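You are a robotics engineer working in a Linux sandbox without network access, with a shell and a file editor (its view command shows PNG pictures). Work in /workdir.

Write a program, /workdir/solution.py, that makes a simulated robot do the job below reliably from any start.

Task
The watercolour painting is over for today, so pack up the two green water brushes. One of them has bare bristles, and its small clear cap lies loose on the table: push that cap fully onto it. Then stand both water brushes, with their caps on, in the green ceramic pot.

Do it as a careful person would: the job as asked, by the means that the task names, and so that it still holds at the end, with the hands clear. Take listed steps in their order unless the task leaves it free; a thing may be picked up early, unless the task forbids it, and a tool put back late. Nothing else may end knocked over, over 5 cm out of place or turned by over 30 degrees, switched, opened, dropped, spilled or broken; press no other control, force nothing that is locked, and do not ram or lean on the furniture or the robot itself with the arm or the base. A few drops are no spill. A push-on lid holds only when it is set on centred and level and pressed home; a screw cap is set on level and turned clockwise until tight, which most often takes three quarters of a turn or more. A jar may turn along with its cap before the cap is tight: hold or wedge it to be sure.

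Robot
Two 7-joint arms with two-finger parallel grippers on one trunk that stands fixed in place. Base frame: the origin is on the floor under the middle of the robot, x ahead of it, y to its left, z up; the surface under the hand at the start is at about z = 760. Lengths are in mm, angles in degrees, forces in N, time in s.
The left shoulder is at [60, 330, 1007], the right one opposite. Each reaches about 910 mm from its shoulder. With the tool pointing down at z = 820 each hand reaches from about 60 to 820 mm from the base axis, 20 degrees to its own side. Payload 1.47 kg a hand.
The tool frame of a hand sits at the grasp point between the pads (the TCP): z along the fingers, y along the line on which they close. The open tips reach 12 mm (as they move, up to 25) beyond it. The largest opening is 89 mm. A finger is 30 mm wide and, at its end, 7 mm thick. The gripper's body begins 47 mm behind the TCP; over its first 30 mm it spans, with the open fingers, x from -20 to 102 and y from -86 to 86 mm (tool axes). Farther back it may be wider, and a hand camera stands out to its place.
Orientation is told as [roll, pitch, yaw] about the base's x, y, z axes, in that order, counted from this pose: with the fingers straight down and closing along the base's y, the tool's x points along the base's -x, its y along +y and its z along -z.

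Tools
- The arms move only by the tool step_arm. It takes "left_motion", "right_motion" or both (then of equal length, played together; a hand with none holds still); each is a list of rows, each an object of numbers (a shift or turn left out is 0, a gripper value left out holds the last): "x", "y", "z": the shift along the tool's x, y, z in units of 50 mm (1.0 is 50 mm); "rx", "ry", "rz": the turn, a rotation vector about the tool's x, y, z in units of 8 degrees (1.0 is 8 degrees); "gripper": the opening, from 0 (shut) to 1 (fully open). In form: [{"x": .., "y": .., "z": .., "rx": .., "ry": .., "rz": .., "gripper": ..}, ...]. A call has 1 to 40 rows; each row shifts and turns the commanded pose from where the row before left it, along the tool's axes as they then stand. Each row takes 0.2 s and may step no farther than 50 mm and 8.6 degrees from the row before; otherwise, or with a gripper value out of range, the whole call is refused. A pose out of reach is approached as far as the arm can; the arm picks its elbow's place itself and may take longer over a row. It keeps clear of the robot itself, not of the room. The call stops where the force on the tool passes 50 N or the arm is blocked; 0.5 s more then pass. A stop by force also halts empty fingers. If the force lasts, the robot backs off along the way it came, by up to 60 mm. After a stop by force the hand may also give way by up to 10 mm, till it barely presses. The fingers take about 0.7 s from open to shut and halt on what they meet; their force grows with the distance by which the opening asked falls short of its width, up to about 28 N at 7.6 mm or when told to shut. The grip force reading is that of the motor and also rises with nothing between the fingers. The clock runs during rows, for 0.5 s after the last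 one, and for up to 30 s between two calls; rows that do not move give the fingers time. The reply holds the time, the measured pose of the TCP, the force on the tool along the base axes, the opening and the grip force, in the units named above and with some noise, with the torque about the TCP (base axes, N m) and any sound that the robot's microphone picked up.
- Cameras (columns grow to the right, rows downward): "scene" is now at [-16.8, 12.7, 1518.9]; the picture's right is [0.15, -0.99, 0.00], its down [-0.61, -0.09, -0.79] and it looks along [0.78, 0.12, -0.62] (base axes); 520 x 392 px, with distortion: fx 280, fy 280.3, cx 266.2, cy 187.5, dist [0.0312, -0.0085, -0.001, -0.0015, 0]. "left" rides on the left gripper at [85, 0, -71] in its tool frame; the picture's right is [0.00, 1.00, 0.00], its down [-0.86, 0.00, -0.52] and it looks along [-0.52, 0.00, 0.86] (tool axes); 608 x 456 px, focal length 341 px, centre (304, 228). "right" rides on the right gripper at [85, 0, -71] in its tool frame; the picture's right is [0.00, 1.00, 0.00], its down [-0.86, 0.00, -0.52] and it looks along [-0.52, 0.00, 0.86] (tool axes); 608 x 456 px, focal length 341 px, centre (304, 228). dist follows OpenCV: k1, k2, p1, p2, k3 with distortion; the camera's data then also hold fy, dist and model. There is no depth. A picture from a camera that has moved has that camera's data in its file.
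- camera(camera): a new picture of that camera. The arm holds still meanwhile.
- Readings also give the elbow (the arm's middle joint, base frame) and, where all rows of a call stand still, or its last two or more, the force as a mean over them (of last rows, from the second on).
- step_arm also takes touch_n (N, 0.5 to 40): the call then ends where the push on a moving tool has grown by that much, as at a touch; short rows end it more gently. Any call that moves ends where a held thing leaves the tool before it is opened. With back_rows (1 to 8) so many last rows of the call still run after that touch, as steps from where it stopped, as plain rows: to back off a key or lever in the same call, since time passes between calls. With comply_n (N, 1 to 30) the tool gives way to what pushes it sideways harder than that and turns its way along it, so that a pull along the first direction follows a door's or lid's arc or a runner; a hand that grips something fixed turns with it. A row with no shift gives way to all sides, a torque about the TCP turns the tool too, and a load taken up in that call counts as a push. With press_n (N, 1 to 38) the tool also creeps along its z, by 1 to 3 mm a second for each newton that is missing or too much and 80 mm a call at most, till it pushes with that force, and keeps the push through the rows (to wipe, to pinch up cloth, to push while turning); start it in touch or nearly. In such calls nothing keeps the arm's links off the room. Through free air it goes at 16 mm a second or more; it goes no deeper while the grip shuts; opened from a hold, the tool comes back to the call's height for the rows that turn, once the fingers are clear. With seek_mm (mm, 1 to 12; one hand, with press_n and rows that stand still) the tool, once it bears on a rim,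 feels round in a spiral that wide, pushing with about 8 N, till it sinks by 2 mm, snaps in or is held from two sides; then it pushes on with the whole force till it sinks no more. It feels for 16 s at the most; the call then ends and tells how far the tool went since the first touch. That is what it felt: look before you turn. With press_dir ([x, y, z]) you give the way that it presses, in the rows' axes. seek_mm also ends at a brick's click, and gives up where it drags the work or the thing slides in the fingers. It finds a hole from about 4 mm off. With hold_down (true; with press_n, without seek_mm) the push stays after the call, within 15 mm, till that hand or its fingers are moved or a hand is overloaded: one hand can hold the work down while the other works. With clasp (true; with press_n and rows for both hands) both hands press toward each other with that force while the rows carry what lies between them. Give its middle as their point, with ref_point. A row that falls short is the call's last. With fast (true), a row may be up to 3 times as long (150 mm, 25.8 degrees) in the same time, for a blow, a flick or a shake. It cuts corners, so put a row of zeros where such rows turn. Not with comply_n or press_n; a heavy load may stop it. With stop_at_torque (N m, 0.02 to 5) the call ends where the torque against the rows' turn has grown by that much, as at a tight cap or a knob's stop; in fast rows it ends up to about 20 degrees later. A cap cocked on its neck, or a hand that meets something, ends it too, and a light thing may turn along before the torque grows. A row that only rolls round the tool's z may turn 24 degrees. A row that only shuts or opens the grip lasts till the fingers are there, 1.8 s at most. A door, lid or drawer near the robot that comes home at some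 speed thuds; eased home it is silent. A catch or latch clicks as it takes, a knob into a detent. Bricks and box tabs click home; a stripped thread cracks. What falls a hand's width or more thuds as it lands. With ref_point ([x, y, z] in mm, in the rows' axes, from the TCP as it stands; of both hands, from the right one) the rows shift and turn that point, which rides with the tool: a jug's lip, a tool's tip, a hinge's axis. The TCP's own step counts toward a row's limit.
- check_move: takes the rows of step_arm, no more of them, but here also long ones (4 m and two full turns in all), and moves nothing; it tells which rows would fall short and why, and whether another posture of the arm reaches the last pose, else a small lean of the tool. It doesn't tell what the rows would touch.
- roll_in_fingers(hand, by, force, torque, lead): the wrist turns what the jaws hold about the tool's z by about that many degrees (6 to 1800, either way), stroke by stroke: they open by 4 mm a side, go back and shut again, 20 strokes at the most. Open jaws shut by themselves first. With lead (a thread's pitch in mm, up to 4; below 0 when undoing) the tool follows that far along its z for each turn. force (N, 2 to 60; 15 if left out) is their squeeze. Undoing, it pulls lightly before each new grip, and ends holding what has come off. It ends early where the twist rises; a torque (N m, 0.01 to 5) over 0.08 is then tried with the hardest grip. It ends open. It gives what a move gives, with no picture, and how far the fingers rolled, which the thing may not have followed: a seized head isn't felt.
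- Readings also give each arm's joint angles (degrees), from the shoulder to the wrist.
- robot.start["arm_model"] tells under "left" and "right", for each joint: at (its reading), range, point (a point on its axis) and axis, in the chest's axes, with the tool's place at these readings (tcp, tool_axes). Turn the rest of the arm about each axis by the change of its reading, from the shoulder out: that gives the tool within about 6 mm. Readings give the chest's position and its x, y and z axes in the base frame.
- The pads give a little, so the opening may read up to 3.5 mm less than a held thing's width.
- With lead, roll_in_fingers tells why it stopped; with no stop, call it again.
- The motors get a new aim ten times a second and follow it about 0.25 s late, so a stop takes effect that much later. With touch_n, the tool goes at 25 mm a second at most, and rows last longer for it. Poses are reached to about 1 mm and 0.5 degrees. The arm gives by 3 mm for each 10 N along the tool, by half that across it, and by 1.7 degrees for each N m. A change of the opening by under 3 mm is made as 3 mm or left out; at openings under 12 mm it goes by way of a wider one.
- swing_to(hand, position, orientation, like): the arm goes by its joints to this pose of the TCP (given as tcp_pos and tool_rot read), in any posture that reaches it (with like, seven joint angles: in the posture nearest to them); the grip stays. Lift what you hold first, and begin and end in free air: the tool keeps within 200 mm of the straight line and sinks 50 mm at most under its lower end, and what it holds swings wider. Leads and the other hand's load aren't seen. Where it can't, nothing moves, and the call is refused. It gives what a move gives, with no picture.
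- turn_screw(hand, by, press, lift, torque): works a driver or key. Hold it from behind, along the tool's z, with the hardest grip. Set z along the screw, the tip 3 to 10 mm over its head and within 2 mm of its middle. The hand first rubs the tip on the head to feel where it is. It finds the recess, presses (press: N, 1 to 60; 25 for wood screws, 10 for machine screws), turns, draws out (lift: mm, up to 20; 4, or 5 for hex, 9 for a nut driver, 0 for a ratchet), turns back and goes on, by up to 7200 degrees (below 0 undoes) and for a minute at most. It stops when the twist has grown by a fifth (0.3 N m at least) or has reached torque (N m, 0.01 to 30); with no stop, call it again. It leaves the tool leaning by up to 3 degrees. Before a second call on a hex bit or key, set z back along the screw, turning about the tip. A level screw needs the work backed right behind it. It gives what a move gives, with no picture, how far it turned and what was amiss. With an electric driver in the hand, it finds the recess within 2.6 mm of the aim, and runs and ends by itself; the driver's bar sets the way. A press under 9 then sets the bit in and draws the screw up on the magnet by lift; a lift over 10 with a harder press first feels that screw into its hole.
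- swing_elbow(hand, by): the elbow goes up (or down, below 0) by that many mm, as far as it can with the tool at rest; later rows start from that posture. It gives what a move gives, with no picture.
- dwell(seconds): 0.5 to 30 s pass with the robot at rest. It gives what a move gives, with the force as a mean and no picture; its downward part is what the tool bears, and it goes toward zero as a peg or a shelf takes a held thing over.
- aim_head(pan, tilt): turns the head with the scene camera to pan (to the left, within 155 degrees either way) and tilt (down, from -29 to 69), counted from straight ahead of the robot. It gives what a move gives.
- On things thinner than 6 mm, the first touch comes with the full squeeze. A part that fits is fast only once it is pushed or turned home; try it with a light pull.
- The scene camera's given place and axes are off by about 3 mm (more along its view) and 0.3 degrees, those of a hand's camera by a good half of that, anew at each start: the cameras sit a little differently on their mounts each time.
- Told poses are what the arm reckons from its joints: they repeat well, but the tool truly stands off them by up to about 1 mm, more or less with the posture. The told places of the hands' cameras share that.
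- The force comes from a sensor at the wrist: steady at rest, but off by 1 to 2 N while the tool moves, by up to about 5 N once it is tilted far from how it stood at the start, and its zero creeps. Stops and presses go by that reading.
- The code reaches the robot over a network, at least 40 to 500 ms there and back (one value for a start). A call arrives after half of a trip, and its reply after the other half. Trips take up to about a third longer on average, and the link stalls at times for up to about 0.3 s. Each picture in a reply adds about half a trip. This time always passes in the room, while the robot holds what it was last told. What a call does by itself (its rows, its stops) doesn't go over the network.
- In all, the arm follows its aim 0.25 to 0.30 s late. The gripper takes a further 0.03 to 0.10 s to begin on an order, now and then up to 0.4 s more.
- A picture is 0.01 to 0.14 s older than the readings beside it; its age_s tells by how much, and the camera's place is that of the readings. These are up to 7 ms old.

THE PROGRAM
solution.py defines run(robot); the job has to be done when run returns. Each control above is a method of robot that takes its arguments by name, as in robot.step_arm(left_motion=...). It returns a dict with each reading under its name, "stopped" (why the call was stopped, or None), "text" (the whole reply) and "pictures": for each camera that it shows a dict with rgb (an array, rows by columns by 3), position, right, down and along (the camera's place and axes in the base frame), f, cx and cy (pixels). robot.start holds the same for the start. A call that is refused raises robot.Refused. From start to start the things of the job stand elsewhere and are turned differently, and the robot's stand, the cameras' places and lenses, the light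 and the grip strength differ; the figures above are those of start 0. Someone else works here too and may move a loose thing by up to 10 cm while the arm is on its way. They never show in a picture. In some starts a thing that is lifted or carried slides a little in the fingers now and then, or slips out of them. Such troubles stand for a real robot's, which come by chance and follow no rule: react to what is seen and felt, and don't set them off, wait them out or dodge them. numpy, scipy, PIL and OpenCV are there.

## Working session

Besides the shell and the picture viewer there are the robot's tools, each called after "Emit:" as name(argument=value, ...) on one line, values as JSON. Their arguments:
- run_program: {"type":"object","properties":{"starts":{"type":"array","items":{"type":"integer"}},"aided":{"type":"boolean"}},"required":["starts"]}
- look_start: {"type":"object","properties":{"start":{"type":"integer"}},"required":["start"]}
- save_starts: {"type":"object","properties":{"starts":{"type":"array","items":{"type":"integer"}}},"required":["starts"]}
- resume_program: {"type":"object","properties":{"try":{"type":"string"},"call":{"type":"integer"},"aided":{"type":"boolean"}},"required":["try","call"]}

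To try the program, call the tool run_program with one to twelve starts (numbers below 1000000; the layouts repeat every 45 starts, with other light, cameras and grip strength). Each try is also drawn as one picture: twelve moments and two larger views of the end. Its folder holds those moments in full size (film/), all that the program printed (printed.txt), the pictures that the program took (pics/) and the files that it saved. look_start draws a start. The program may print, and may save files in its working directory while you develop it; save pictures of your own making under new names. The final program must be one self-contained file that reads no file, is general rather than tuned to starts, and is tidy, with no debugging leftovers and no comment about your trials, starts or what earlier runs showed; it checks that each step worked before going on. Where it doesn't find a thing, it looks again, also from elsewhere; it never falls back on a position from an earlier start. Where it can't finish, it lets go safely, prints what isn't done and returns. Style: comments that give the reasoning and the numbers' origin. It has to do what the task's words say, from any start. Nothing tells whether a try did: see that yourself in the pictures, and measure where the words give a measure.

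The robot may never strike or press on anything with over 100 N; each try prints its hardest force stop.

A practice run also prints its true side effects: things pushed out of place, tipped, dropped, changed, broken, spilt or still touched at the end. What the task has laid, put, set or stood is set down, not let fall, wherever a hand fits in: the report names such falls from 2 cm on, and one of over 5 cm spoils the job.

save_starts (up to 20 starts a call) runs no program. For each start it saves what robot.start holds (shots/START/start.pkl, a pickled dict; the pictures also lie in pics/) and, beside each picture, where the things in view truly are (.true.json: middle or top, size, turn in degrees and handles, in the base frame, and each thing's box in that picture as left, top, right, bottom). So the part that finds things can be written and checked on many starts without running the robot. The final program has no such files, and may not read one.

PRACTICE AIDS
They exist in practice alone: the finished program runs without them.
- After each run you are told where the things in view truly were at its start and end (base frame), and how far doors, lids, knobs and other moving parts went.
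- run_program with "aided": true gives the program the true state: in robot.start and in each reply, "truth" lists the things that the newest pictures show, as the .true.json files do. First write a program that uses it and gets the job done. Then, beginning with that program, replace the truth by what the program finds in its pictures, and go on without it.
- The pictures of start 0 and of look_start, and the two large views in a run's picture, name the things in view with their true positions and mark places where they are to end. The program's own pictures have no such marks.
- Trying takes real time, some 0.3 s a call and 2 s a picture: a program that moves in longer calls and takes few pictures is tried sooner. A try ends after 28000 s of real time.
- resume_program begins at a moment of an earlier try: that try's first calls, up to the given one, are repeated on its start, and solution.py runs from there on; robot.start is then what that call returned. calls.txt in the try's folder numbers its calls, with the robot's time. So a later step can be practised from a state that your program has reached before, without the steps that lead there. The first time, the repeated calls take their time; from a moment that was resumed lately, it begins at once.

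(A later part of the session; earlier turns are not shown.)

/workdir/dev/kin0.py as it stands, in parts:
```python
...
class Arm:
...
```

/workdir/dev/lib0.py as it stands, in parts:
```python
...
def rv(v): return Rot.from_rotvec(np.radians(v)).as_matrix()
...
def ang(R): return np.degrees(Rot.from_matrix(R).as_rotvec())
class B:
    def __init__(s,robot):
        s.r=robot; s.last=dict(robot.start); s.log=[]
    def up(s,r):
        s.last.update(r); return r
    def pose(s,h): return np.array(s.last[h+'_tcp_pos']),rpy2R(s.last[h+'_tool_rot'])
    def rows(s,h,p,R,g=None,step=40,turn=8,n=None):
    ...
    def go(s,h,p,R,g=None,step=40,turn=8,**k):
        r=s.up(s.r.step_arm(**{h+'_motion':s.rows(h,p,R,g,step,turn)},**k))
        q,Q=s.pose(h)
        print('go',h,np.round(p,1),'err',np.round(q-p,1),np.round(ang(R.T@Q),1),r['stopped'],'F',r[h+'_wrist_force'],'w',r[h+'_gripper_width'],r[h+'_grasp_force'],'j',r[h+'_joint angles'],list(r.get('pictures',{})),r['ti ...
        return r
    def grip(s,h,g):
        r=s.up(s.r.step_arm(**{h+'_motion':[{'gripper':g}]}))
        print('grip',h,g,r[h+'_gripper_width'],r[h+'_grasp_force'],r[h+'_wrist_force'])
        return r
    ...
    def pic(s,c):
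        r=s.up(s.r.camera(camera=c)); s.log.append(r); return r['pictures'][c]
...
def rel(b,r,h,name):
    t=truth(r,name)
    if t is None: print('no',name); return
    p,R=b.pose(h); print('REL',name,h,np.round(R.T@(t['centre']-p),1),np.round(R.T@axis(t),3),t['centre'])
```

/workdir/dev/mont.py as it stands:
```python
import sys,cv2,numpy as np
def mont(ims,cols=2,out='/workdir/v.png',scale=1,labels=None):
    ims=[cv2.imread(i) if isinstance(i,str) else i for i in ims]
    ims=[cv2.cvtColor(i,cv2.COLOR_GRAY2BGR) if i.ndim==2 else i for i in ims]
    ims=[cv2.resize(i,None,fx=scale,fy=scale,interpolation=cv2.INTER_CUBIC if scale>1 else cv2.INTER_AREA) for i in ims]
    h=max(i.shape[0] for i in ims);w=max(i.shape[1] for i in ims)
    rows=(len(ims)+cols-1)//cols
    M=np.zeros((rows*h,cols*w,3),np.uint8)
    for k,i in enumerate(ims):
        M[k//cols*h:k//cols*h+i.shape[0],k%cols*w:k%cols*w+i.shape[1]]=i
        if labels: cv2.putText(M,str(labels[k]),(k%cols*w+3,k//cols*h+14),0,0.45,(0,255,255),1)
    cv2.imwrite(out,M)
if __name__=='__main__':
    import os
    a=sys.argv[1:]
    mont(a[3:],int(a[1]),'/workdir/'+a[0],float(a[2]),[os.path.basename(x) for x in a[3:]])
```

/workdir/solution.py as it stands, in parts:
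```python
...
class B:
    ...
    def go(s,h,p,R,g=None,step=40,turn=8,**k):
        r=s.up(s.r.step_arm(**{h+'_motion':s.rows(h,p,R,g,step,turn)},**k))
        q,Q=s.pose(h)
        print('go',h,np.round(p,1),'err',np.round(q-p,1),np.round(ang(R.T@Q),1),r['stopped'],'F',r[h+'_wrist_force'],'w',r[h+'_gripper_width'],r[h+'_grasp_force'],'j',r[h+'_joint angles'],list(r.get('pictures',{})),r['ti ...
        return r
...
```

View /workdir/v.png

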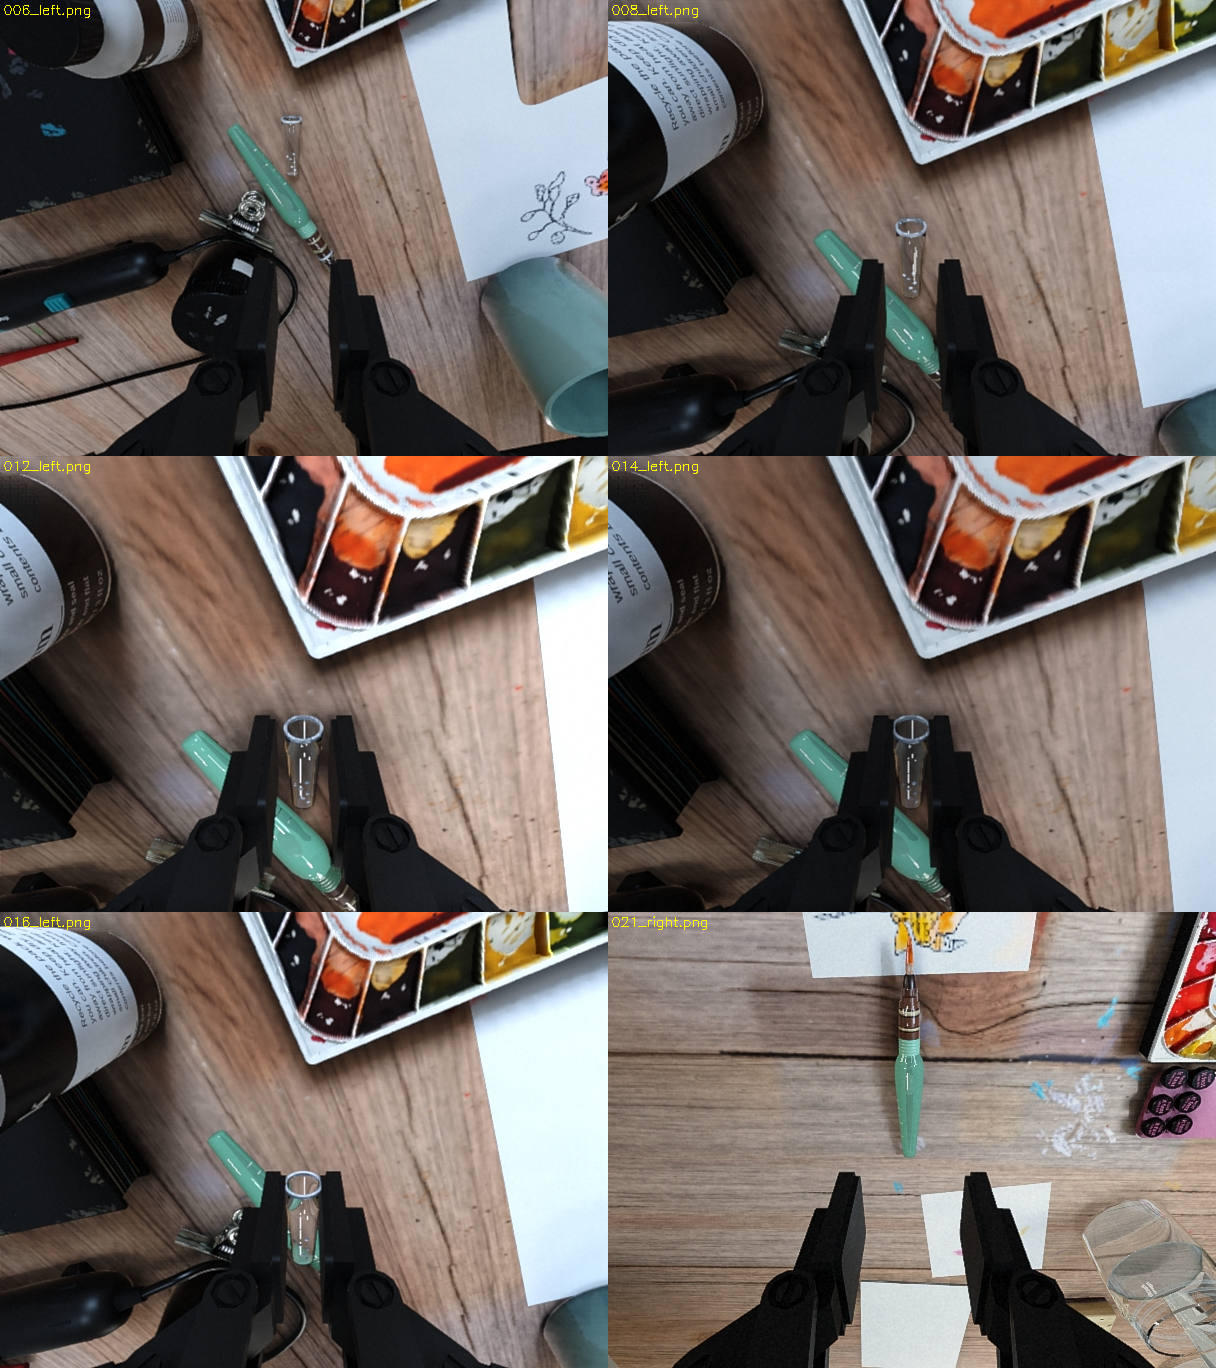

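View /workdir/v2.png

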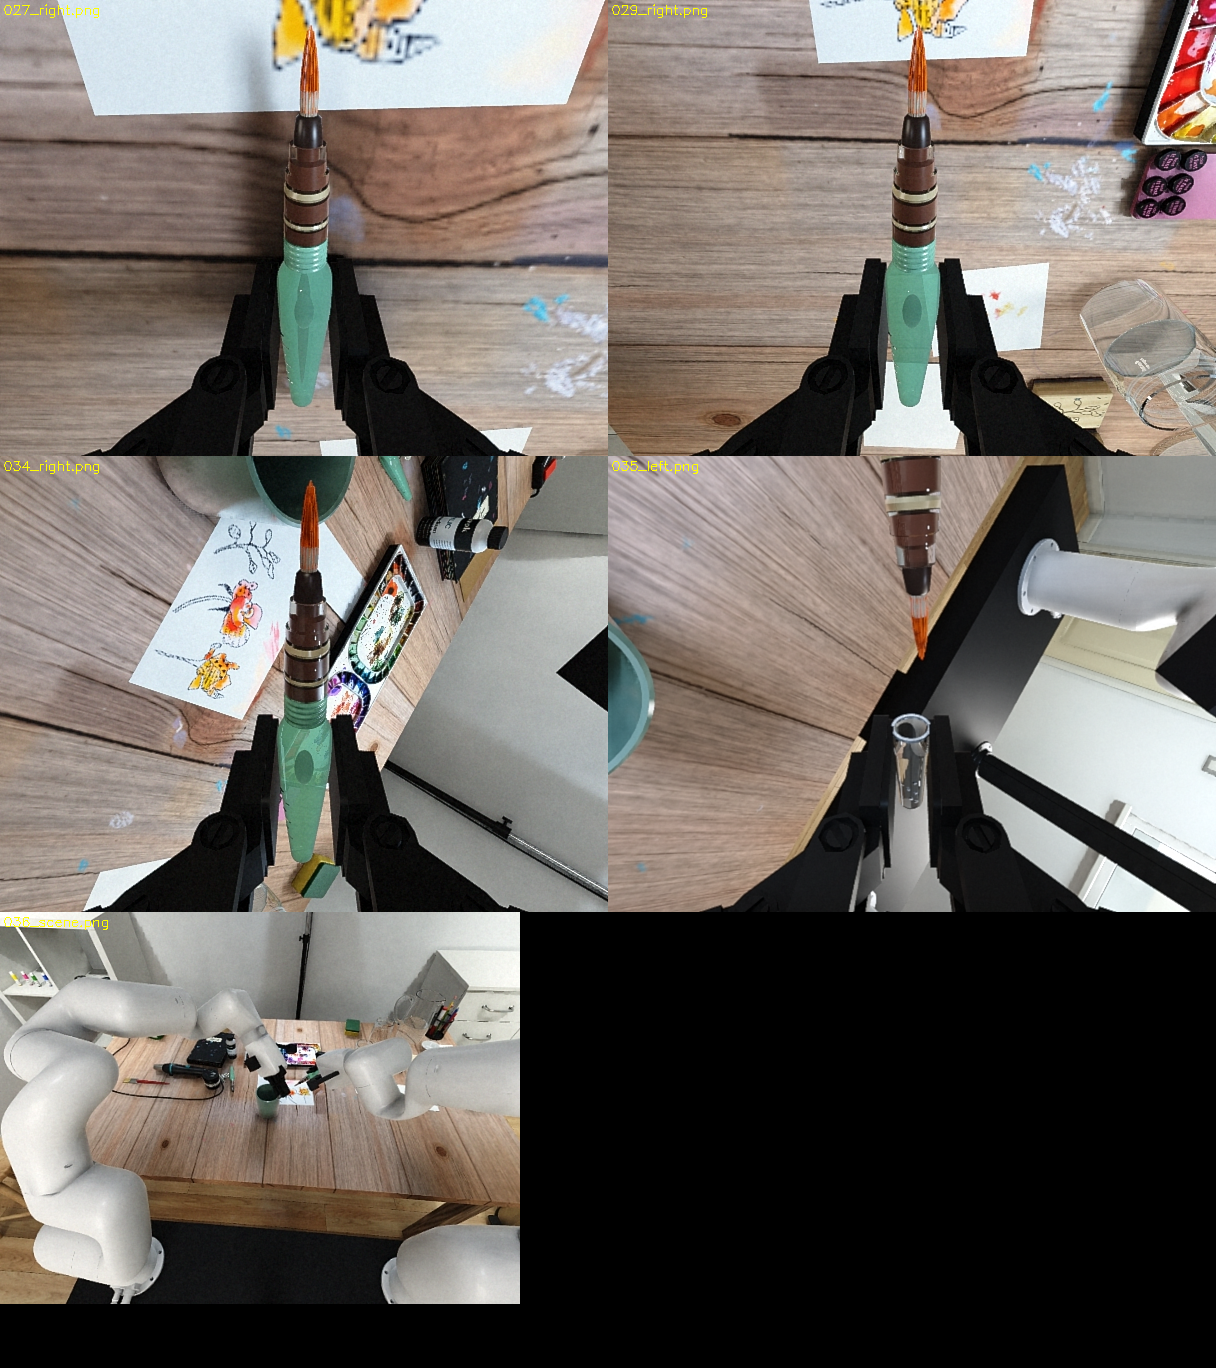

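```bash
cd /workdir; cat dev/lib0.py dev/kin0.py > solution.py; cat >> solution.py <<'E'
def run(robot):
    b=B(robot); A={h:Arm(robot.start,h) for h in ['left','right']} if 'arm_model' in robot.start else None
    b.up(robot.dwell(seconds=0.5))
    C='painting water brush cap';P='painting water brush'
    pr,Rr=b.pose('right'); pl,Rl=b.pose('left')
    a=Rr@[0.998,0.016,-0.055]; cen=pr+Rr@[10.2,0.4,17.6]
    seat=cen+a*42
    m=Rl@[0.999,0,-0.053]
    w=np.cross(m,-a); R=rv(np.degrees(w))@Rl
    mouth=np.array([13.5,0.3,18.4])
    for d in [40,25,15,10,7,5,4,3,2,1,0,-1,-2,-3,-4,-5,-6,-7,-8]:
        r=b.go('left',seat+a*d-R@mouth,R,step=5,touch_n=30)
        F=np.array(r['left_wrist_force']);G=np.array(r['right_wrist_force'])
        print('  d',d,'FL',(R.T@F).round(1),'FR',(Rr.T@G).round(1),{k:v for k,v in r.items() if 'sound' in k}, [l for l in r['text'].split('\n') if 'click' in l])
        if d in (40,15,5,0,-4,-8):
            b.pic('left'); rel(b,b.last,'left',P); rel(b,b.last,'left',C)
        if r['stopped']: break
    b.pic('right');rel(b,b.last,'right',P); rel(b,b.last,'right',C)
    b.grip('right',0.5)
    b.pic('left'); rel(b,b.last,'left',P); rel(b,b.last,'left',C)
    b.go('right',pr-60*Rr[:,2],Rr)
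    b.pic('left'); rel(b,b.last,'left',P); rel(b,b.last,'left',C)
    b.pic('right')
E
```

```text
(no output)
```

Emit:
resume_program(try="runs/007_start33", call=28, aided=true)

```text
start 33: the program ran to its end; ended at 56 s after 32 calls; force stops 0; side effects: water brush cap is still touched; picture: runs/008_start33/film.png
truly, at the start (base frame, mm): painting water brush middle [652.0, -182.0, 768.0], turned -179.0 degrees; spare water brush middle [705.0, 197.0, 768.0], turned -79.0 degrees; black gesso jar lid middle [669.0, 270.0, 814.0], turned 5.0 degrees; black gesso jar middle [669.0, 270.0, 789.0], turned 5.0 degrees; spare water brush cap middle [646.0, 185.0, 771.0], turned -79.0 degrees; upper clip handle middle [712.0, 235.0, 770.0], turned to -0.0 degrees (shut 0.0, open 24.0); wide letter clip middle [715.0, 231.0, 764.0], turned -142.0 degrees; brush pot middle [554.0, 41.0, 810.0], turned 104.0 degrees; heat tool switch middle [719.0, 375.0, 804.0], slid to 0.0 (shut 0.0, open 8.0); painting water brush cap middle [750.0, 180.0, 765.0], turned -112.0 degrees; matte medium cap middle [844.0, 218.0, 863.0], turned -38.0 degrees; heat tool middle [722.0, 411.0, 782.0], turned 86.0 degrees; matte medium bottle middle [844.0, 218.0, 814.0], turned -38.0 degrees; stamped watercolour card middle [667.0, -9.0, 760.0], its own corners [[584.0, 87.0, 760.0], [593.0, -131.0, 760.0], [722.0, -125.0, 760.0], [794.0, 96.0, 760.0]], 100% lying open; journal cover middle [883.0, 315.0, 786.0], turned to -0.0 degrees (shut 0.0, open 189.0); art journal middle [883.0, 317.0, 772.0], turned -97.0 degrees
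truly, at the end (base frame, mm): painting water brush middle [564.0, -98.0, 947.0], turned -138.0 degrees; spare water brush middle [705.0, 197.0, 768.0], turned -79.0 degrees; painting water brush cap middle [518.0, -55.0, 956.0], turned -131.0 degrees; brush pot middle [554.0, 41.0, 810.0], turned 104.0 degrees; stamped watercolour card middle [667.0, -9.0, 760.0], its own corners [[584.0, 87.0, 760.0], [593.0, -131.0, 760.0], [722.0, -125.0, 760.0], [794.0, 96.0, 760.0]], 100% lying open; spare water brush cap middle [646.0, 185.0, 771.0], turned -79.0 degrees; black gesso jar lid middle [669.0, 270.0, 814.0], turned 5.0 degrees; quarter sheet of kitchen paper middle [725.0, -345.0, 760.0], its own corners [[663.0, -298.0, 760.0], [678.0, -407.0, 760.0], [787.0, -392.0, 760.0], [772.0, -283.0, 760.0]], 100% lying open; black disc magnet middle [829.0, -187.0, 770.0], turned -98.0 degrees; black disc magnet middle [828.0, -207.0, 770.0], turned -84.0 degrees; upper clip handle middle [712.0, 235.0, 770.0], turned to -0.0 degrees (shut 0.0, open 24.0); black gesso jar middle [669.0, 270.0, 789.0], turned 5.0 degrees; black disc magnet middle [830.0, -225.0, 770.0], turned -87.0 degrees; black disc magnet middle [847.0, -187.0, 770.0], turned -70.0 degrees; watercolour palette middle [872.0, -6.0, 768.0], turned -88.0 degrees; black disc magnet middle [846.0, -204.0, 770.0], turned -102.0 degrees
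truly, parts that move: upper clip handle turns from 0 (shut) to 24 (open) degrees: -0 at the start, -0 to -0 on the way, -0 at the end; heat tool switch slides from 0 (shut) to 8 (open) mm: 0 at the start, 0 to 0 on the way, 0 at the end; journal cover turns from 0 (shut) to 189 (open) degrees: -0 at the start, -0 to -0 on the way, -0 at the end
0, 17.7, 65.1, 29.7, 93.3, -18.8] [] 48.7
  d -2 FL [-4.2  0.7  1. ] FR [-5.1  1.4  2. ] {} []
go left [524.7 -45.2 967.4] err [-0.2  0.  -0.4] [-0.2 -0.   0.2] None F [-4.8, 3.0, 0.8] w 12.5 27.7 j [12.9, 43.2, 17.7, 64.6, 29.3, 93.4, -18.9] [] 49.5
  d -3 FL [-5.6  1.1  0.8] FR [-6.4  1.4  2.4] {} []
go left [525.4 -45.9 967.3] err [-0.7  0.5 -0.1] [-0.2 -0.1  0.1] None F [-5.1, 3.1, 0.2] w 12.5 28.4 j [13.0, 43.4, 17.7, 64.3, 29.3, 93.5, -18.8] [] 50.3
  d -4 FL [-5.8  0.8  1.3] FR [-6.8  1.4  2.2] {} []
REL painting water brush left [57.2  0.9 16.3] [-0.999 -0.047 -0.01 ] [555.0, -94.0, 951.0]
REL painting water brush cap left [-4.4  0.6 18.7] [-0.994  0.039  0.101] [511.0, -51.0, 955.0]
go left [526.1 -46.6 967.3] err [-0.8  0.1  0.2] [ 0.5 -0.3 -0.3] None F [-6.3, 3.8, 0.2] w 12.5 27.7 j [13.4, 43.7, 17.5, 63.5, 28.8, 93.8, -18.0] [] 51.2
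  d -5 FL [-7.1  0.9  1.6] FR [-8.4  2.1  2.4] {} []
go left [526.9 -47.3 967.2] err [ 0.   0.1 -0.2] [-0.4 -0.1  0.1] None F [-7.9, 4.9, 0.6] w 12.5 28.0 j [13.1, 44.2, 17.7, 63.2, 29.3, 93.8, -18.4] [] 52.0
  d -6 FL [-9.   1.4  1.8] FR [-9.8  1.9  3.2] {} []
go left [527.6 -48.  967.2] err [-0.5  0.1  0. ] [-0.1 -0.1 -0. ] None F [-8.0, 5.4, 0.7] w 12.5 27.8 j [13.3, 44.3, 17.6, 62.8, 29.1, 93.9, -18.2] [] 52.8
  d -7 FL [-9.5  1.2  1.5] FR [-10.3   1.7   2.5] {} []
go left [528.3 -48.7 967.1] err [-0.1 -0.1  0.1] [-0.1 -0.3 -0.1] None F [-9.5, 6.3, 0.7] w 12.5 27.9 j [13.4, 44.9, 17.7, 61.8, 29.0, 94.4, -17.9] [] 53.6
  d -8 FL [-11.2   1.4   2. ] FR [-12.3   2.1   3.3] {} []
REL painting water brush left [55.9  2.3 16. ] [-0.998 -0.063  0.006] [557.0, -97.0, 952.0]
REL painting water brush cap left [-4.9  0.6 18.8] [-0.994  0.035  0.105] [514.0, -54.0, 955.0]
REL painting water brush right [10.6  0.2 17.5] [ 0.998  0.062 -0.017] [557.0, -97.0, 952.0]
REL painting water brush cap right [71.3  1.6 14.3] [ 0.993 -0.036 -0.116] [514.0, -54.0, 955.0]
grip right 0.5 44.7 0.0 [1.8, 1.0, 0.2]
REL painting water brush left [58.5 -2.9 19.5] [-0.996  0.016 -0.085] [563.0, -98.0, 947.0]
REL painting water brush cap left [-4.3  0.8 18. ] [-0.995  0.041  0.087] [518.0, -55.0, 956.0]
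go right [ 520.5 -136.6 1005.6] err [ 0.5 -0.6 -0.3] [-0.1 -0.1  0.1] None F [1.5, 1.0, 0.2] w 44.7 0.1 j [1.0, -15.9, 19.0, 140.5, 64.3, 24.5, -166.7] [] 56.3
REL painting water brush left [58.9 -3.5 19.1] [-0.996  0.016 -0.085] [564.0, -98.0, 947.0]
REL painting water brush cap left [-4.6  0.7 18.2] [-0.997  0.029  0.075] [518.0, -55.0, 956.0]
```

```bash
cd /workdir; grep -v '^go' runs/008_start33/printed.txt | cut -c1-220 | head -24; cd runs/008_start33/pics; ls *.png | tr '\n' ' '; f=($(ls *.png | tail -n 10)); python3 - ${f[@]} <<'E'
import sys; sys.path.insert(0,'/workdir/dev')
from mont import *
mont([cv2.imread(f)[0:400,224:384] for f in sys.argv[1:]],5,scale=1.6,labels=sys.argv[1:])
E
```

```text
  d 40 FL [ 0.5 -0.   0.8] FR [-0.6  1.7  0.9] {} []
REL painting water brush left [95.2  0.8 14. ] [-0.999 -0.049  0.014] [552.0, -90.0, 951.0]
REL painting water brush cap left [-4.6  0.4 18.9] [-0.994  0.036  0.101] [480.0, -21.0, 957.0]
  d 25 FL [0.3 0.3 0.5] FR [-0.4  1.3  0.9] {} []
  d 15 FL [ 0.5 -0.   0.6] FR [-0.4  1.5  0.9] {} []
REL painting water brush left [71.1  0.  15. ] [-0.999 -0.037  0.002] [552.0, -90.0, 951.0]
REL painting water brush cap left [-4.7  0.4 18.8] [-0.994  0.036  0.101] [497.0, -38.0, 956.0]
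  d 10 FL [0.4 0.3 0.6] FR [-0.6  1.5  0.9] {} []
  d 7 FL [ 0.5 -0.   0.5] FR [-0.7  1.7  0.9] {} []
  d 5 FL [0.3 0.3 0.5] FR [-0.6  1.7  0.9] {} []
REL painting water brush left [60.2  0.9 15.7] [-0.999 -0.037  0.002] [552.0, -90.0, 951.0]
REL painting water brush cap left [-4.9  0.7 18.8] [-0.994  0.036  0.101] [505.0, -45.0, 955.0]
  d 4 FL [ 0.5 -0.2  0.8] FR [-0.5  2.2  0.9] {} []
  d 3 FL [0.3 0.1 0.6] FR [-0.6  1.7  1.2] {} []
  d 2 FL [0.5 0.3 0.7] FR [-0.7  1.7  0.9] {} []
  d 1 FL [0.  0.3 0.7] FR [-1.5  1.7  1.2] {} []
  d 0 FL [-0.5  0.2  0.7] FR [-1.5  1.6  1.3] {} []
REL painting water brush left [56.4  0.4 16.3] [-0.999 -0.047 -0.012] [552.0, -90.0, 951.0]
REL painting water brush cap left [-4.5  0.6 19. ] [-0.994  0.04   0.098] [508.0, -48.0, 955.0]
  d -1 FL [-2.7  0.1  0.6] FR [-3.5  1.1  1.3] {} []
  d -2 FL [-4.2  0.7  1. ] FR [-5.1  1.4  2. ] {} []
  d -3 FL [-5.6  1.1  0.8] FR [-6.4  1.4  2.4] {} []
  d -4 FL [-5.8  0.8  1.3] FR [-6.8  1.4  2.2] {} []
REL painting water brush left [57.2  0.9 16.3] [-0.999 -0.047 -0.01 ] [555.0, -94.0, 951.0]
038_left.png 041_left.png 046_left.png 053_left.png 058_left.png 064_left.png 065_right.png 067_left.png 069_left.png 070_right.png 
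```

View /workdir/v.png

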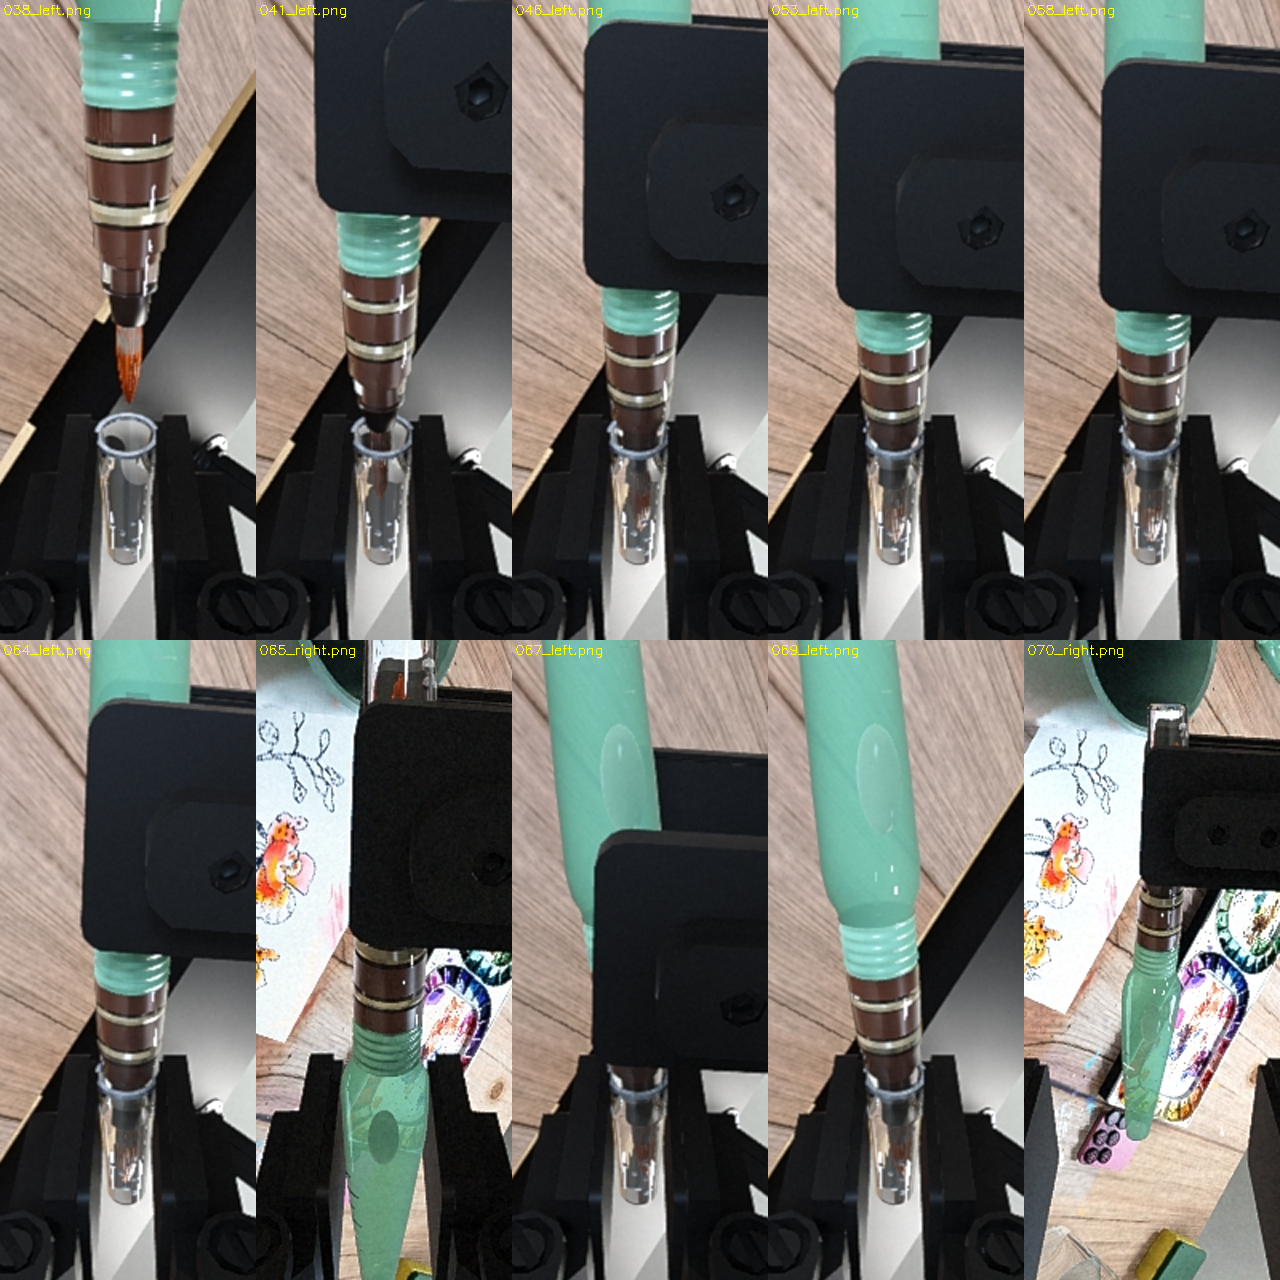

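```bash
cd /workdir; python3 - <<'E'
s=open('solution.py').read()
s=s.replace("[40,25,15,10,7,5,4,3,2,1,0,-1,-2,-3,-4,-5,-6,-7,-8]","[40,5,0,-4,-8,-10,-12,-14,-16,-18,-20,-22,-24,-26,-28,-15,-5,0,2,4,6]")
s=s.replace("if d in (40,15,5,0,-4,-8)","if d in (-16,-28,0,6)").replace("step=5,touch_n=30","step=5")
s=s.replace("        if r['stopped']: break","        print(set(r)-set(robot.start))\n        if r['stopped']: break")
s=s.replace("print('go'","0 and print('go'")
open('solution.py','w').write(s)
E
```

```text
(no output)
```

Emit:
resume_program(try="runs/007_start33", call=28, aided=true)

```text
start 33: the program ran to its end; ended at 61 s after 33 calls; force stops 0; side effects: water brush cap is still touched; picture: runs/009_start33/film.png
truly, at the start (base frame, mm): painting water brush middle [652.0, -182.0, 768.0], turned -179.0 degrees; spare water brush middle [705.0, 197.0, 768.0], turned -79.0 degrees; black gesso jar lid middle [669.0, 270.0, 814.0], turned 5.0 degrees; black gesso jar middle [669.0, 270.0, 789.0], turned 5.0 degrees; spare water brush cap middle [646.0, 185.0, 771.0], turned -79.0 degrees; upper clip handle middle [712.0, 235.0, 770.0], turned to -0.0 degrees (shut 0.0, open 24.0); wide letter clip middle [715.0, 231.0, 764.0], turned -142.0 degrees; brush pot middle [554.0, 41.0, 810.0], turned 104.0 degrees; heat tool switch middle [719.0, 375.0, 804.0], slid to 0.0 (shut 0.0, open 8.0); painting water brush cap middle [750.0, 180.0, 765.0], turned -112.0 degrees; matte medium cap middle [844.0, 218.0, 863.0], turned -38.0 degrees; heat tool middle [722.0, 411.0, 782.0], turned 86.0 degrees; matte medium bottle middle [844.0, 218.0, 814.0], turned -38.0 degrees; stamped watercolour card middle [667.0, -9.0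, 760.0], its own corners [[584.0, 87.0, 760.0], [593.0, -131.0, 760.0], [722.0, -125.0, 760.0], [794.0, 96.0, 760.0]], 100% lying open; journal cover middle [883.0, 315.0, 786.0], turned to -0.0 degrees (shut 0.0, open 189.0); art journal middle [883.0, 317.0, 772.0], turned -97.0 degrees
truly, at the end (base frame, mm): painting water brush middle [546.0, -87.0, 952.0], turned -139.0 degrees; spare water brush middle [705.0, 197.0, 768.0], turned -79.0 degrees; painting water brush cap middle [504.0, -45.0, 957.0], turned -130.0 degrees; brush pot middle [554.0, 41.0, 810.0], turned 104.0 degrees; stamped watercolour card middle [667.0, -9.0, 760.0], its own corners [[584.0, 87.0, 760.0], [593.0, -131.0, 760.0], [722.0, -125.0, 760.0], [794.0, 96.0, 760.0]], 100% lying open; spare water brush cap middle [646.0, 185.0, 771.0], turned -79.0 degrees; quarter sheet of kitchen paper middle [725.0, -345.0, 760.0], its own corners [[663.0, -298.0, 760.0], [678.0, -407.0, 760.0], [787.0, -392.0, 760.0], [772.0, -283.0, 760.0]], 100% lying open; black gesso jar lid middle [669.0, 270.0, 814.0], turned 5.0 degrees; black disc magnet middle [829.0, -187.0, 770.0], turned -98.0 degrees; black disc magnet middle [828.0, -207.0, 770.0], turned -84.0 degrees; upper clip handle middle [712.0, 235.0, 770.0], turned to -0.0 degrees (shut 0.0, open 24.0); black gesso jar middle [669.0, 270.0, 789.0], turned 5.0 degrees; black disc magnet middle [830.0, -225.0, 770.0], turned -87.0 degrees; black disc magnet middle [847.0, -187.0, 770.0], turned -70.0 degrees; black disc magnet middle [846.0, -204.0, 770.0], turned -102.0 degrees; black disc magnet middle [848.0, -222.0, 770.0], turned -85.0 degrees
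truly, parts that move: upper clip handle turns from 0 (shut) to 24 (open) degrees: -0 at the start, -0 to -0 on the way, -0 at the end; heat tool switch slides from 0 (shut) to 8 (open) mm: 0 at the start, 0 to 0 on the way, 0 at the end; journal cover turns from 0 (shut) to 189 (open) degrees: -0 at the start, -0 to -0 on the way, -0 at the end
4 FL [-6.5  0.4  1.4] FR [-7.7  1.9  1.4] {} []
set()
  d -8 FL [-11.    1.3   2.5] FR [-11.9   2.5   2.5] {} []
set()
  d -10 FL [-13.6   2.7   2.7] FR [-15.    2.4   4.2] {} []
set()
  d -12 FL [-16.    2.1   2.9] FR [-17.1   2.7   4.4] {} []
set()
  d -14 FL [-18.7   1.6   2.9] FR [-19.3   2.8   3.7] {} []
set()
  d -16 FL [-20.    0.5   3.2] FR [-20.9   2.7   2.4] {} []
REL painting water brush left [56.8  6.1 16.7] [-0.994 -0.111  0.004] [562.0, -104.0, 953.0]
REL painting water brush cap left [-3.8  1.  18.8] [-0.994  0.037  0.103] [521.0, -59.0, 954.0]
set()
  d -18 FL [-21.8  -0.5   3. ] FR [-22.9   2.4   1.4] {} []
set()
  d -20 FL [-24.   -0.5   3. ] FR [-25.    2.    1.9] {} []
set()
  d -22 FL [-24.6  -0.    2.6] FR [-25.3   1.7   2.3] {} []
{'heard'}
  d -24 FL [-27.    1.1   3.1] FR [-28.2   2.    3.4] {} []
set()
  d -26 FL [-29.9   1.6   3.5] FR [-30.5   2.    4.1] {} []
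set()
  d -28 FL [-32.1   2.3   3.7] FR [-32.8   2.3   5.3] {} []
REL painting water brush left [54.4  5.9 17.6] [-0.993 -0.114 -0.012] [567.0, -112.0, 953.0]
REL painting water brush cap left [-4.2 -0.  17.8] [-0.997 -0.004  0.075] [529.0, -67.0, 954.0]
set()
  d -15 FL [-20.4   1.    3.8] FR [-21.6   3.5   3.1] {} []
set()
  d -5 FL [-9.3 -1.5  3.1] FR [-10.6   3.7   0.1] {} []
set()
  d 0 FL [-2.6 -3.7  2.7] FR [-4.1  3.7 -3. ] {} []
REL painting water brush left [55.5  2.8 16.3] [-0.996 -0.084 -0.005] [554.0, -92.0, 953.0]
REL painting water brush cap left [-4.5  0.1 18.6] [-0.998 -0.01   0.069] [512.0, -49.0, 955.0]
set()
  d 2 FL [ 1.2 -4.8  2. ] FR [ 0.2  3.  -4. ] {} []
set()
  d 4 FL [ 3.6 -4.3  2.3] FR [ 2.4  3.6 -3.7] {} []
set()
  d 6 FL [ 6.3 -4.   1.3] FR [ 4.8  2.7 -3.4] {} []
REL painting water brush left [55.4 -0.1 15.5] [-0.999 -0.037 -0.025] [549.0, -86.0, 952.0]
REL painting water brush cap left [-4.2  0.7 17.4] [-0.995  0.049  0.086] [506.0, -45.0, 957.0]
set()
REL painting water brush right [ 9.8  0.5 18.2] [0.996 0.085 0.006] [549.0, -86.0, 952.0]
REL painting water brush cap right [69.3  3.  14.8] [ 0.996 -0.013 -0.092] [506.0, -45.0, 957.0]
grip right 0.5 44.7 0.1 [1.7, 1.2, 0.5]
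REL painting water brush left [56.   0.8 16.7] [-0.998 -0.058 -0.019] [546.0, -87.0, 952.0]
REL painting water brush cap left [-4.3  0.3 17.5] [-0.994  0.053  0.092] [504.0, -44.0, 957.0]
REL painting water brush left [56.   1.4 16.2] [-0.998 -0.058 -0.019] [546.0, -87.0, 953.0]
REL painting water brush cap left [-4.2  0.2 17.7] [-0.994  0.053  0.092] [504.0, -44.0, 957.0]
```

```bash
cd /workdir; grep -v '^set()' runs/009_start33/printed.txt | cut -c1-220 | head -64; cd runs/009_start33/pics; f=($(ls *.png | tail -n 10)); python3 - ${f[@]} <<'E'
import sys; sys.path.insert(0,'/workdir/dev')
from mont import *
mont([cv2.imread(f)[0:400,224:384] for f in sys.argv[1:]],5,scale=1.6,labels=sys.argv[1:])
E
```

```text
  d 40 FL [0.5 0.4 0.7] FR [-0.6  1.5  1. ] {} []
  d 5 FL [0.4 0.3 0.5] FR [-0.6  1.5  1.2] {} []
  d 0 FL [-1.5  0.2  2.1] FR [-2.2  3.1  0.9] {} []
REL painting water brush left [57.4  0.7 15.6] [-0.999 -0.042 -0.015] [553.0, -91.0, 952.0]
REL painting water brush cap left [-4.2  0.7 17.7] [-0.996  0.032  0.084] [509.0, -48.0, 956.0]
  d -4 FL [-6.5  0.4  1.4] FR [-7.7  1.9  1.4] {} []
  d -8 FL [-11.    1.3   2.5] FR [-11.9   2.5   2.5] {} []
  d -10 FL [-13.6   2.7   2.7] FR [-15.    2.4   4.2] {} []
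  d -12 FL [-16.    2.1   2.9] FR [-17.1   2.7   4.4] {} []
  d -14 FL [-18.7   1.6   2.9] FR [-19.3   2.8   3.7] {} []
  d -16 FL [-20.    0.5   3.2] FR [-20.9   2.7   2.4] {} []
REL painting water brush left [56.8  6.1 16.7] [-0.994 -0.111  0.004] [562.0, -104.0, 953.0]
REL painting water brush cap left [-3.8  1.  18.8] [-0.994  0.037  0.103] [521.0, -59.0, 954.0]
  d -18 FL [-21.8  -0.5   3. ] FR [-22.9   2.4   1.4] {} []
  d -20 FL [-24.   -0.5   3. ] FR [-25.    2.    1.9] {} []
  d -22 FL [-24.6  -0.    2.6] FR [-25.3   1.7   2.3] {} []
{'heard'}
  d -24 FL [-27.    1.1   3.1] FR [-28.2   2.    3.4] {} []
  d -26 FL [-29.9   1.6   3.5] FR [-30.5   2.    4.1] {} []
  d -28 FL [-32.1   2.3   3.7] FR [-32.8   2.3   5.3] {} []
REL painting water brush left [54.4  5.9 17.6] [-0.993 -0.114 -0.012] [567.0, -112.0, 953.0]
REL painting water brush cap left [-4.2 -0.  17.8] [-0.997 -0.004  0.075] [529.0, -67.0, 954.0]
  d -15 FL [-20.4   1.    3.8] FR [-21.6   3.5   3.1] {} []
  d -5 FL [-9.3 -1.5  3.1] FR [-10.6   3.7   0.1] {} []
  d 0 FL [-2.6 -3.7  2.7] FR [-4.1  3.7 -3. ] {} []
REL painting water brush left [55.5  2.8 16.3] [-0.996 -0.084 -0.005] [554.0, -92.0, 953.0]
REL painting water brush cap left [-4.5  0.1 18.6] [-0.998 -0.01   0.069] [512.0, -49.0, 955.0]
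  d 2 FL [ 1.2 -4.8  2. ] FR [ 0.2  3.  -4. ] {} []
  d 4 FL [ 3.6 -4.3  2.3] FR [ 2.4  3.6 -3.7] {} []
  d 6 FL [ 6.3 -4.   1.3] FR [ 4.8  2.7 -3.4] {} []
REL painting water brush left [55.4 -0.1 15.5] [-0.999 -0.037 -0.025] [549.0, -86.0, 952.0]
REL painting water brush cap left [-4.2  0.7 17.4] [-0.995  0.049  0.086] [506.0, -45.0, 957.0]
REL painting water brush right [ 9.8  0.5 18.2] [0.996 0.085 0.006] [549.0, -86.0, 952.0]
REL painting water brush cap right [69.3  3.  14.8] [ 0.996 -0.013 -0.092] [506.0, -45.0, 957.0]
grip right 0.5 44.7 0.1 [1.7, 1.2, 0.5]
REL painting water brush left [56.   0.8 16.7] [-0.998 -0.058 -0.019] [546.0, -87.0, 952.0]
REL painting water brush cap left [-4.3  0.3 17.5] [-0.994  0.053  0.092] [504.0, -44.0, 957.0]
REL painting water brush left [56.   1.4 16.2] [-0.998 -0.058 -0.019] [546.0, -87.0, 953.0]
REL painting water brush cap left [-4.2  0.2 17.7] [-0.994  0.053  0.092] [504.0, -44.0, 957.0]
```

View /workdir/v.png

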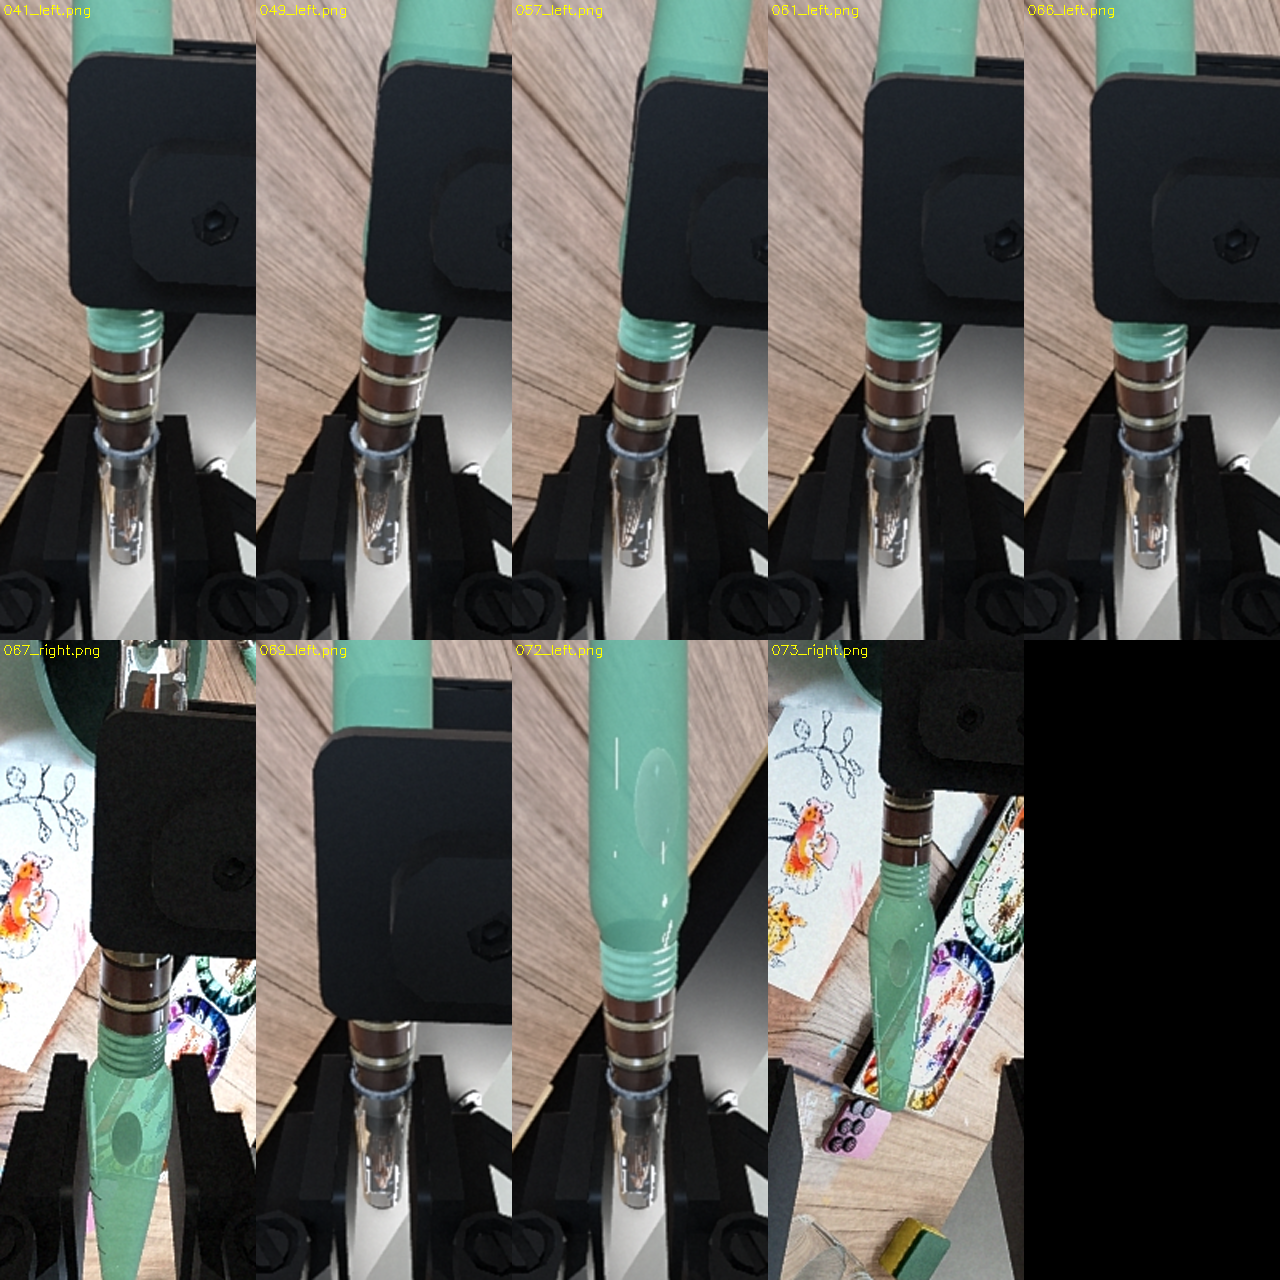

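```bash
cd /workdir; sed -i "s/        print('go'/        s.verbose and print('go'/; s/s.log=\[\]/s.log=[]; s.verbose=False/" dev/lib0.py; cat >> dev/lib0.py <<'E'
def fine(b,h,p,R,**k):
    r=b.go(h,p,R,step=10,**k)
    for i in range(3):
        q,Q=b.pose(h)
        if r['stopped'] or (np.linalg.norm(q-p)<0.5 and np.linalg.norm(ang(Q.T@R))<0.4): break
        r=b.go(h,p,R,**k)
    return r
def push(b,hc,hb,a,top,say=print):
    P={h:b.pose(h) for h in (hc,hb)}
    for i in range(14):
        mot={}
        for h,sg in ((hc,-1),(hb,1)):
            q,Q=b.pose(h); p,R=P[h]; p=p+a*((q-p)@a+sg*1.6)
            mot[h+'_motion']=b.rows(h,p,R,n=2)
        r=b.up(b.r.step_arm(**mot))
        F=np.array(r[hc+'_wrist_force']); pc,Rc=b.pose(hc); pb,Rb=b.pose(hb)
        say(i,(Rc.T@F).round(1),'gap',round((pc-pb)@a-(P[hc][0]-P[hb][0])@a,1),ang(P[hc][1].T@Rc).round(1),ang(P[hb][1].T@Rb).round(1),r[hc+'_gripper_width'],r[hb+'_gripper_width'],r.get('heard'),r['stopped'])
        if F@a>top or r['stopped']: break
E
cat dev/lib0.py dev/kin0.py > solution.py; cat >> solution.py <<'E'
def run(robot):
    b=B(robot)
    b.up(robot.dwell(seconds=0.5))
    C='painting water brush cap';P='painting water brush'
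    pr,Rr=b.pose('right'); pl,Rl=b.pose('left')
    a=Rr@[0.998,0.016,-0.055]; cen=pr+Rr@[10.2,0.4,17.6]
    seat=cen+a*42
    m=Rl@[0.999,0,-0.053]
    w=np.cross(m,-a); R=rv(np.degrees(w))@Rl
    mouth=np.array([13.5,0.3,17.6])
    for off in [(0,0),(0,1.5),(0,-1.5),(0,3),(0,-3),(2,0),(-2,0),(3.5,0),(-3.5,0),(0,4.5),(0,-4.5),(0,7),(0,-7)]:
        o=R@[0,*off]
        fine(b,'left',seat+a*38-R@mouth+o,R)
        r=b.go('left',seat-a*5-R@mouth+o,R,step=3,touch_n=2.5)
        p,Q=b.pose('left')
        print(off,'d',round((p+Q@mouth-seat)@a,1),(R.T@r['left_wrist_force']).round(1),r['stopped'] and 'touch')
        if abs(off[1])>4: b.pic('left');b.pic('right')
        b.go('left',seat+a*38-R@mouth+o,R,step=10)
    b.pic('left');b.pic('right')
    fine(b,'left',seat+a*38-R@mouth,R)
    r=b.go('left',seat-a*5-R@mouth,R,step=3,touch_n=2.5)
    push(b,'left','right',a,44)
    b.pic('left');b.pic('right')
E
```

```text
(no output)
```

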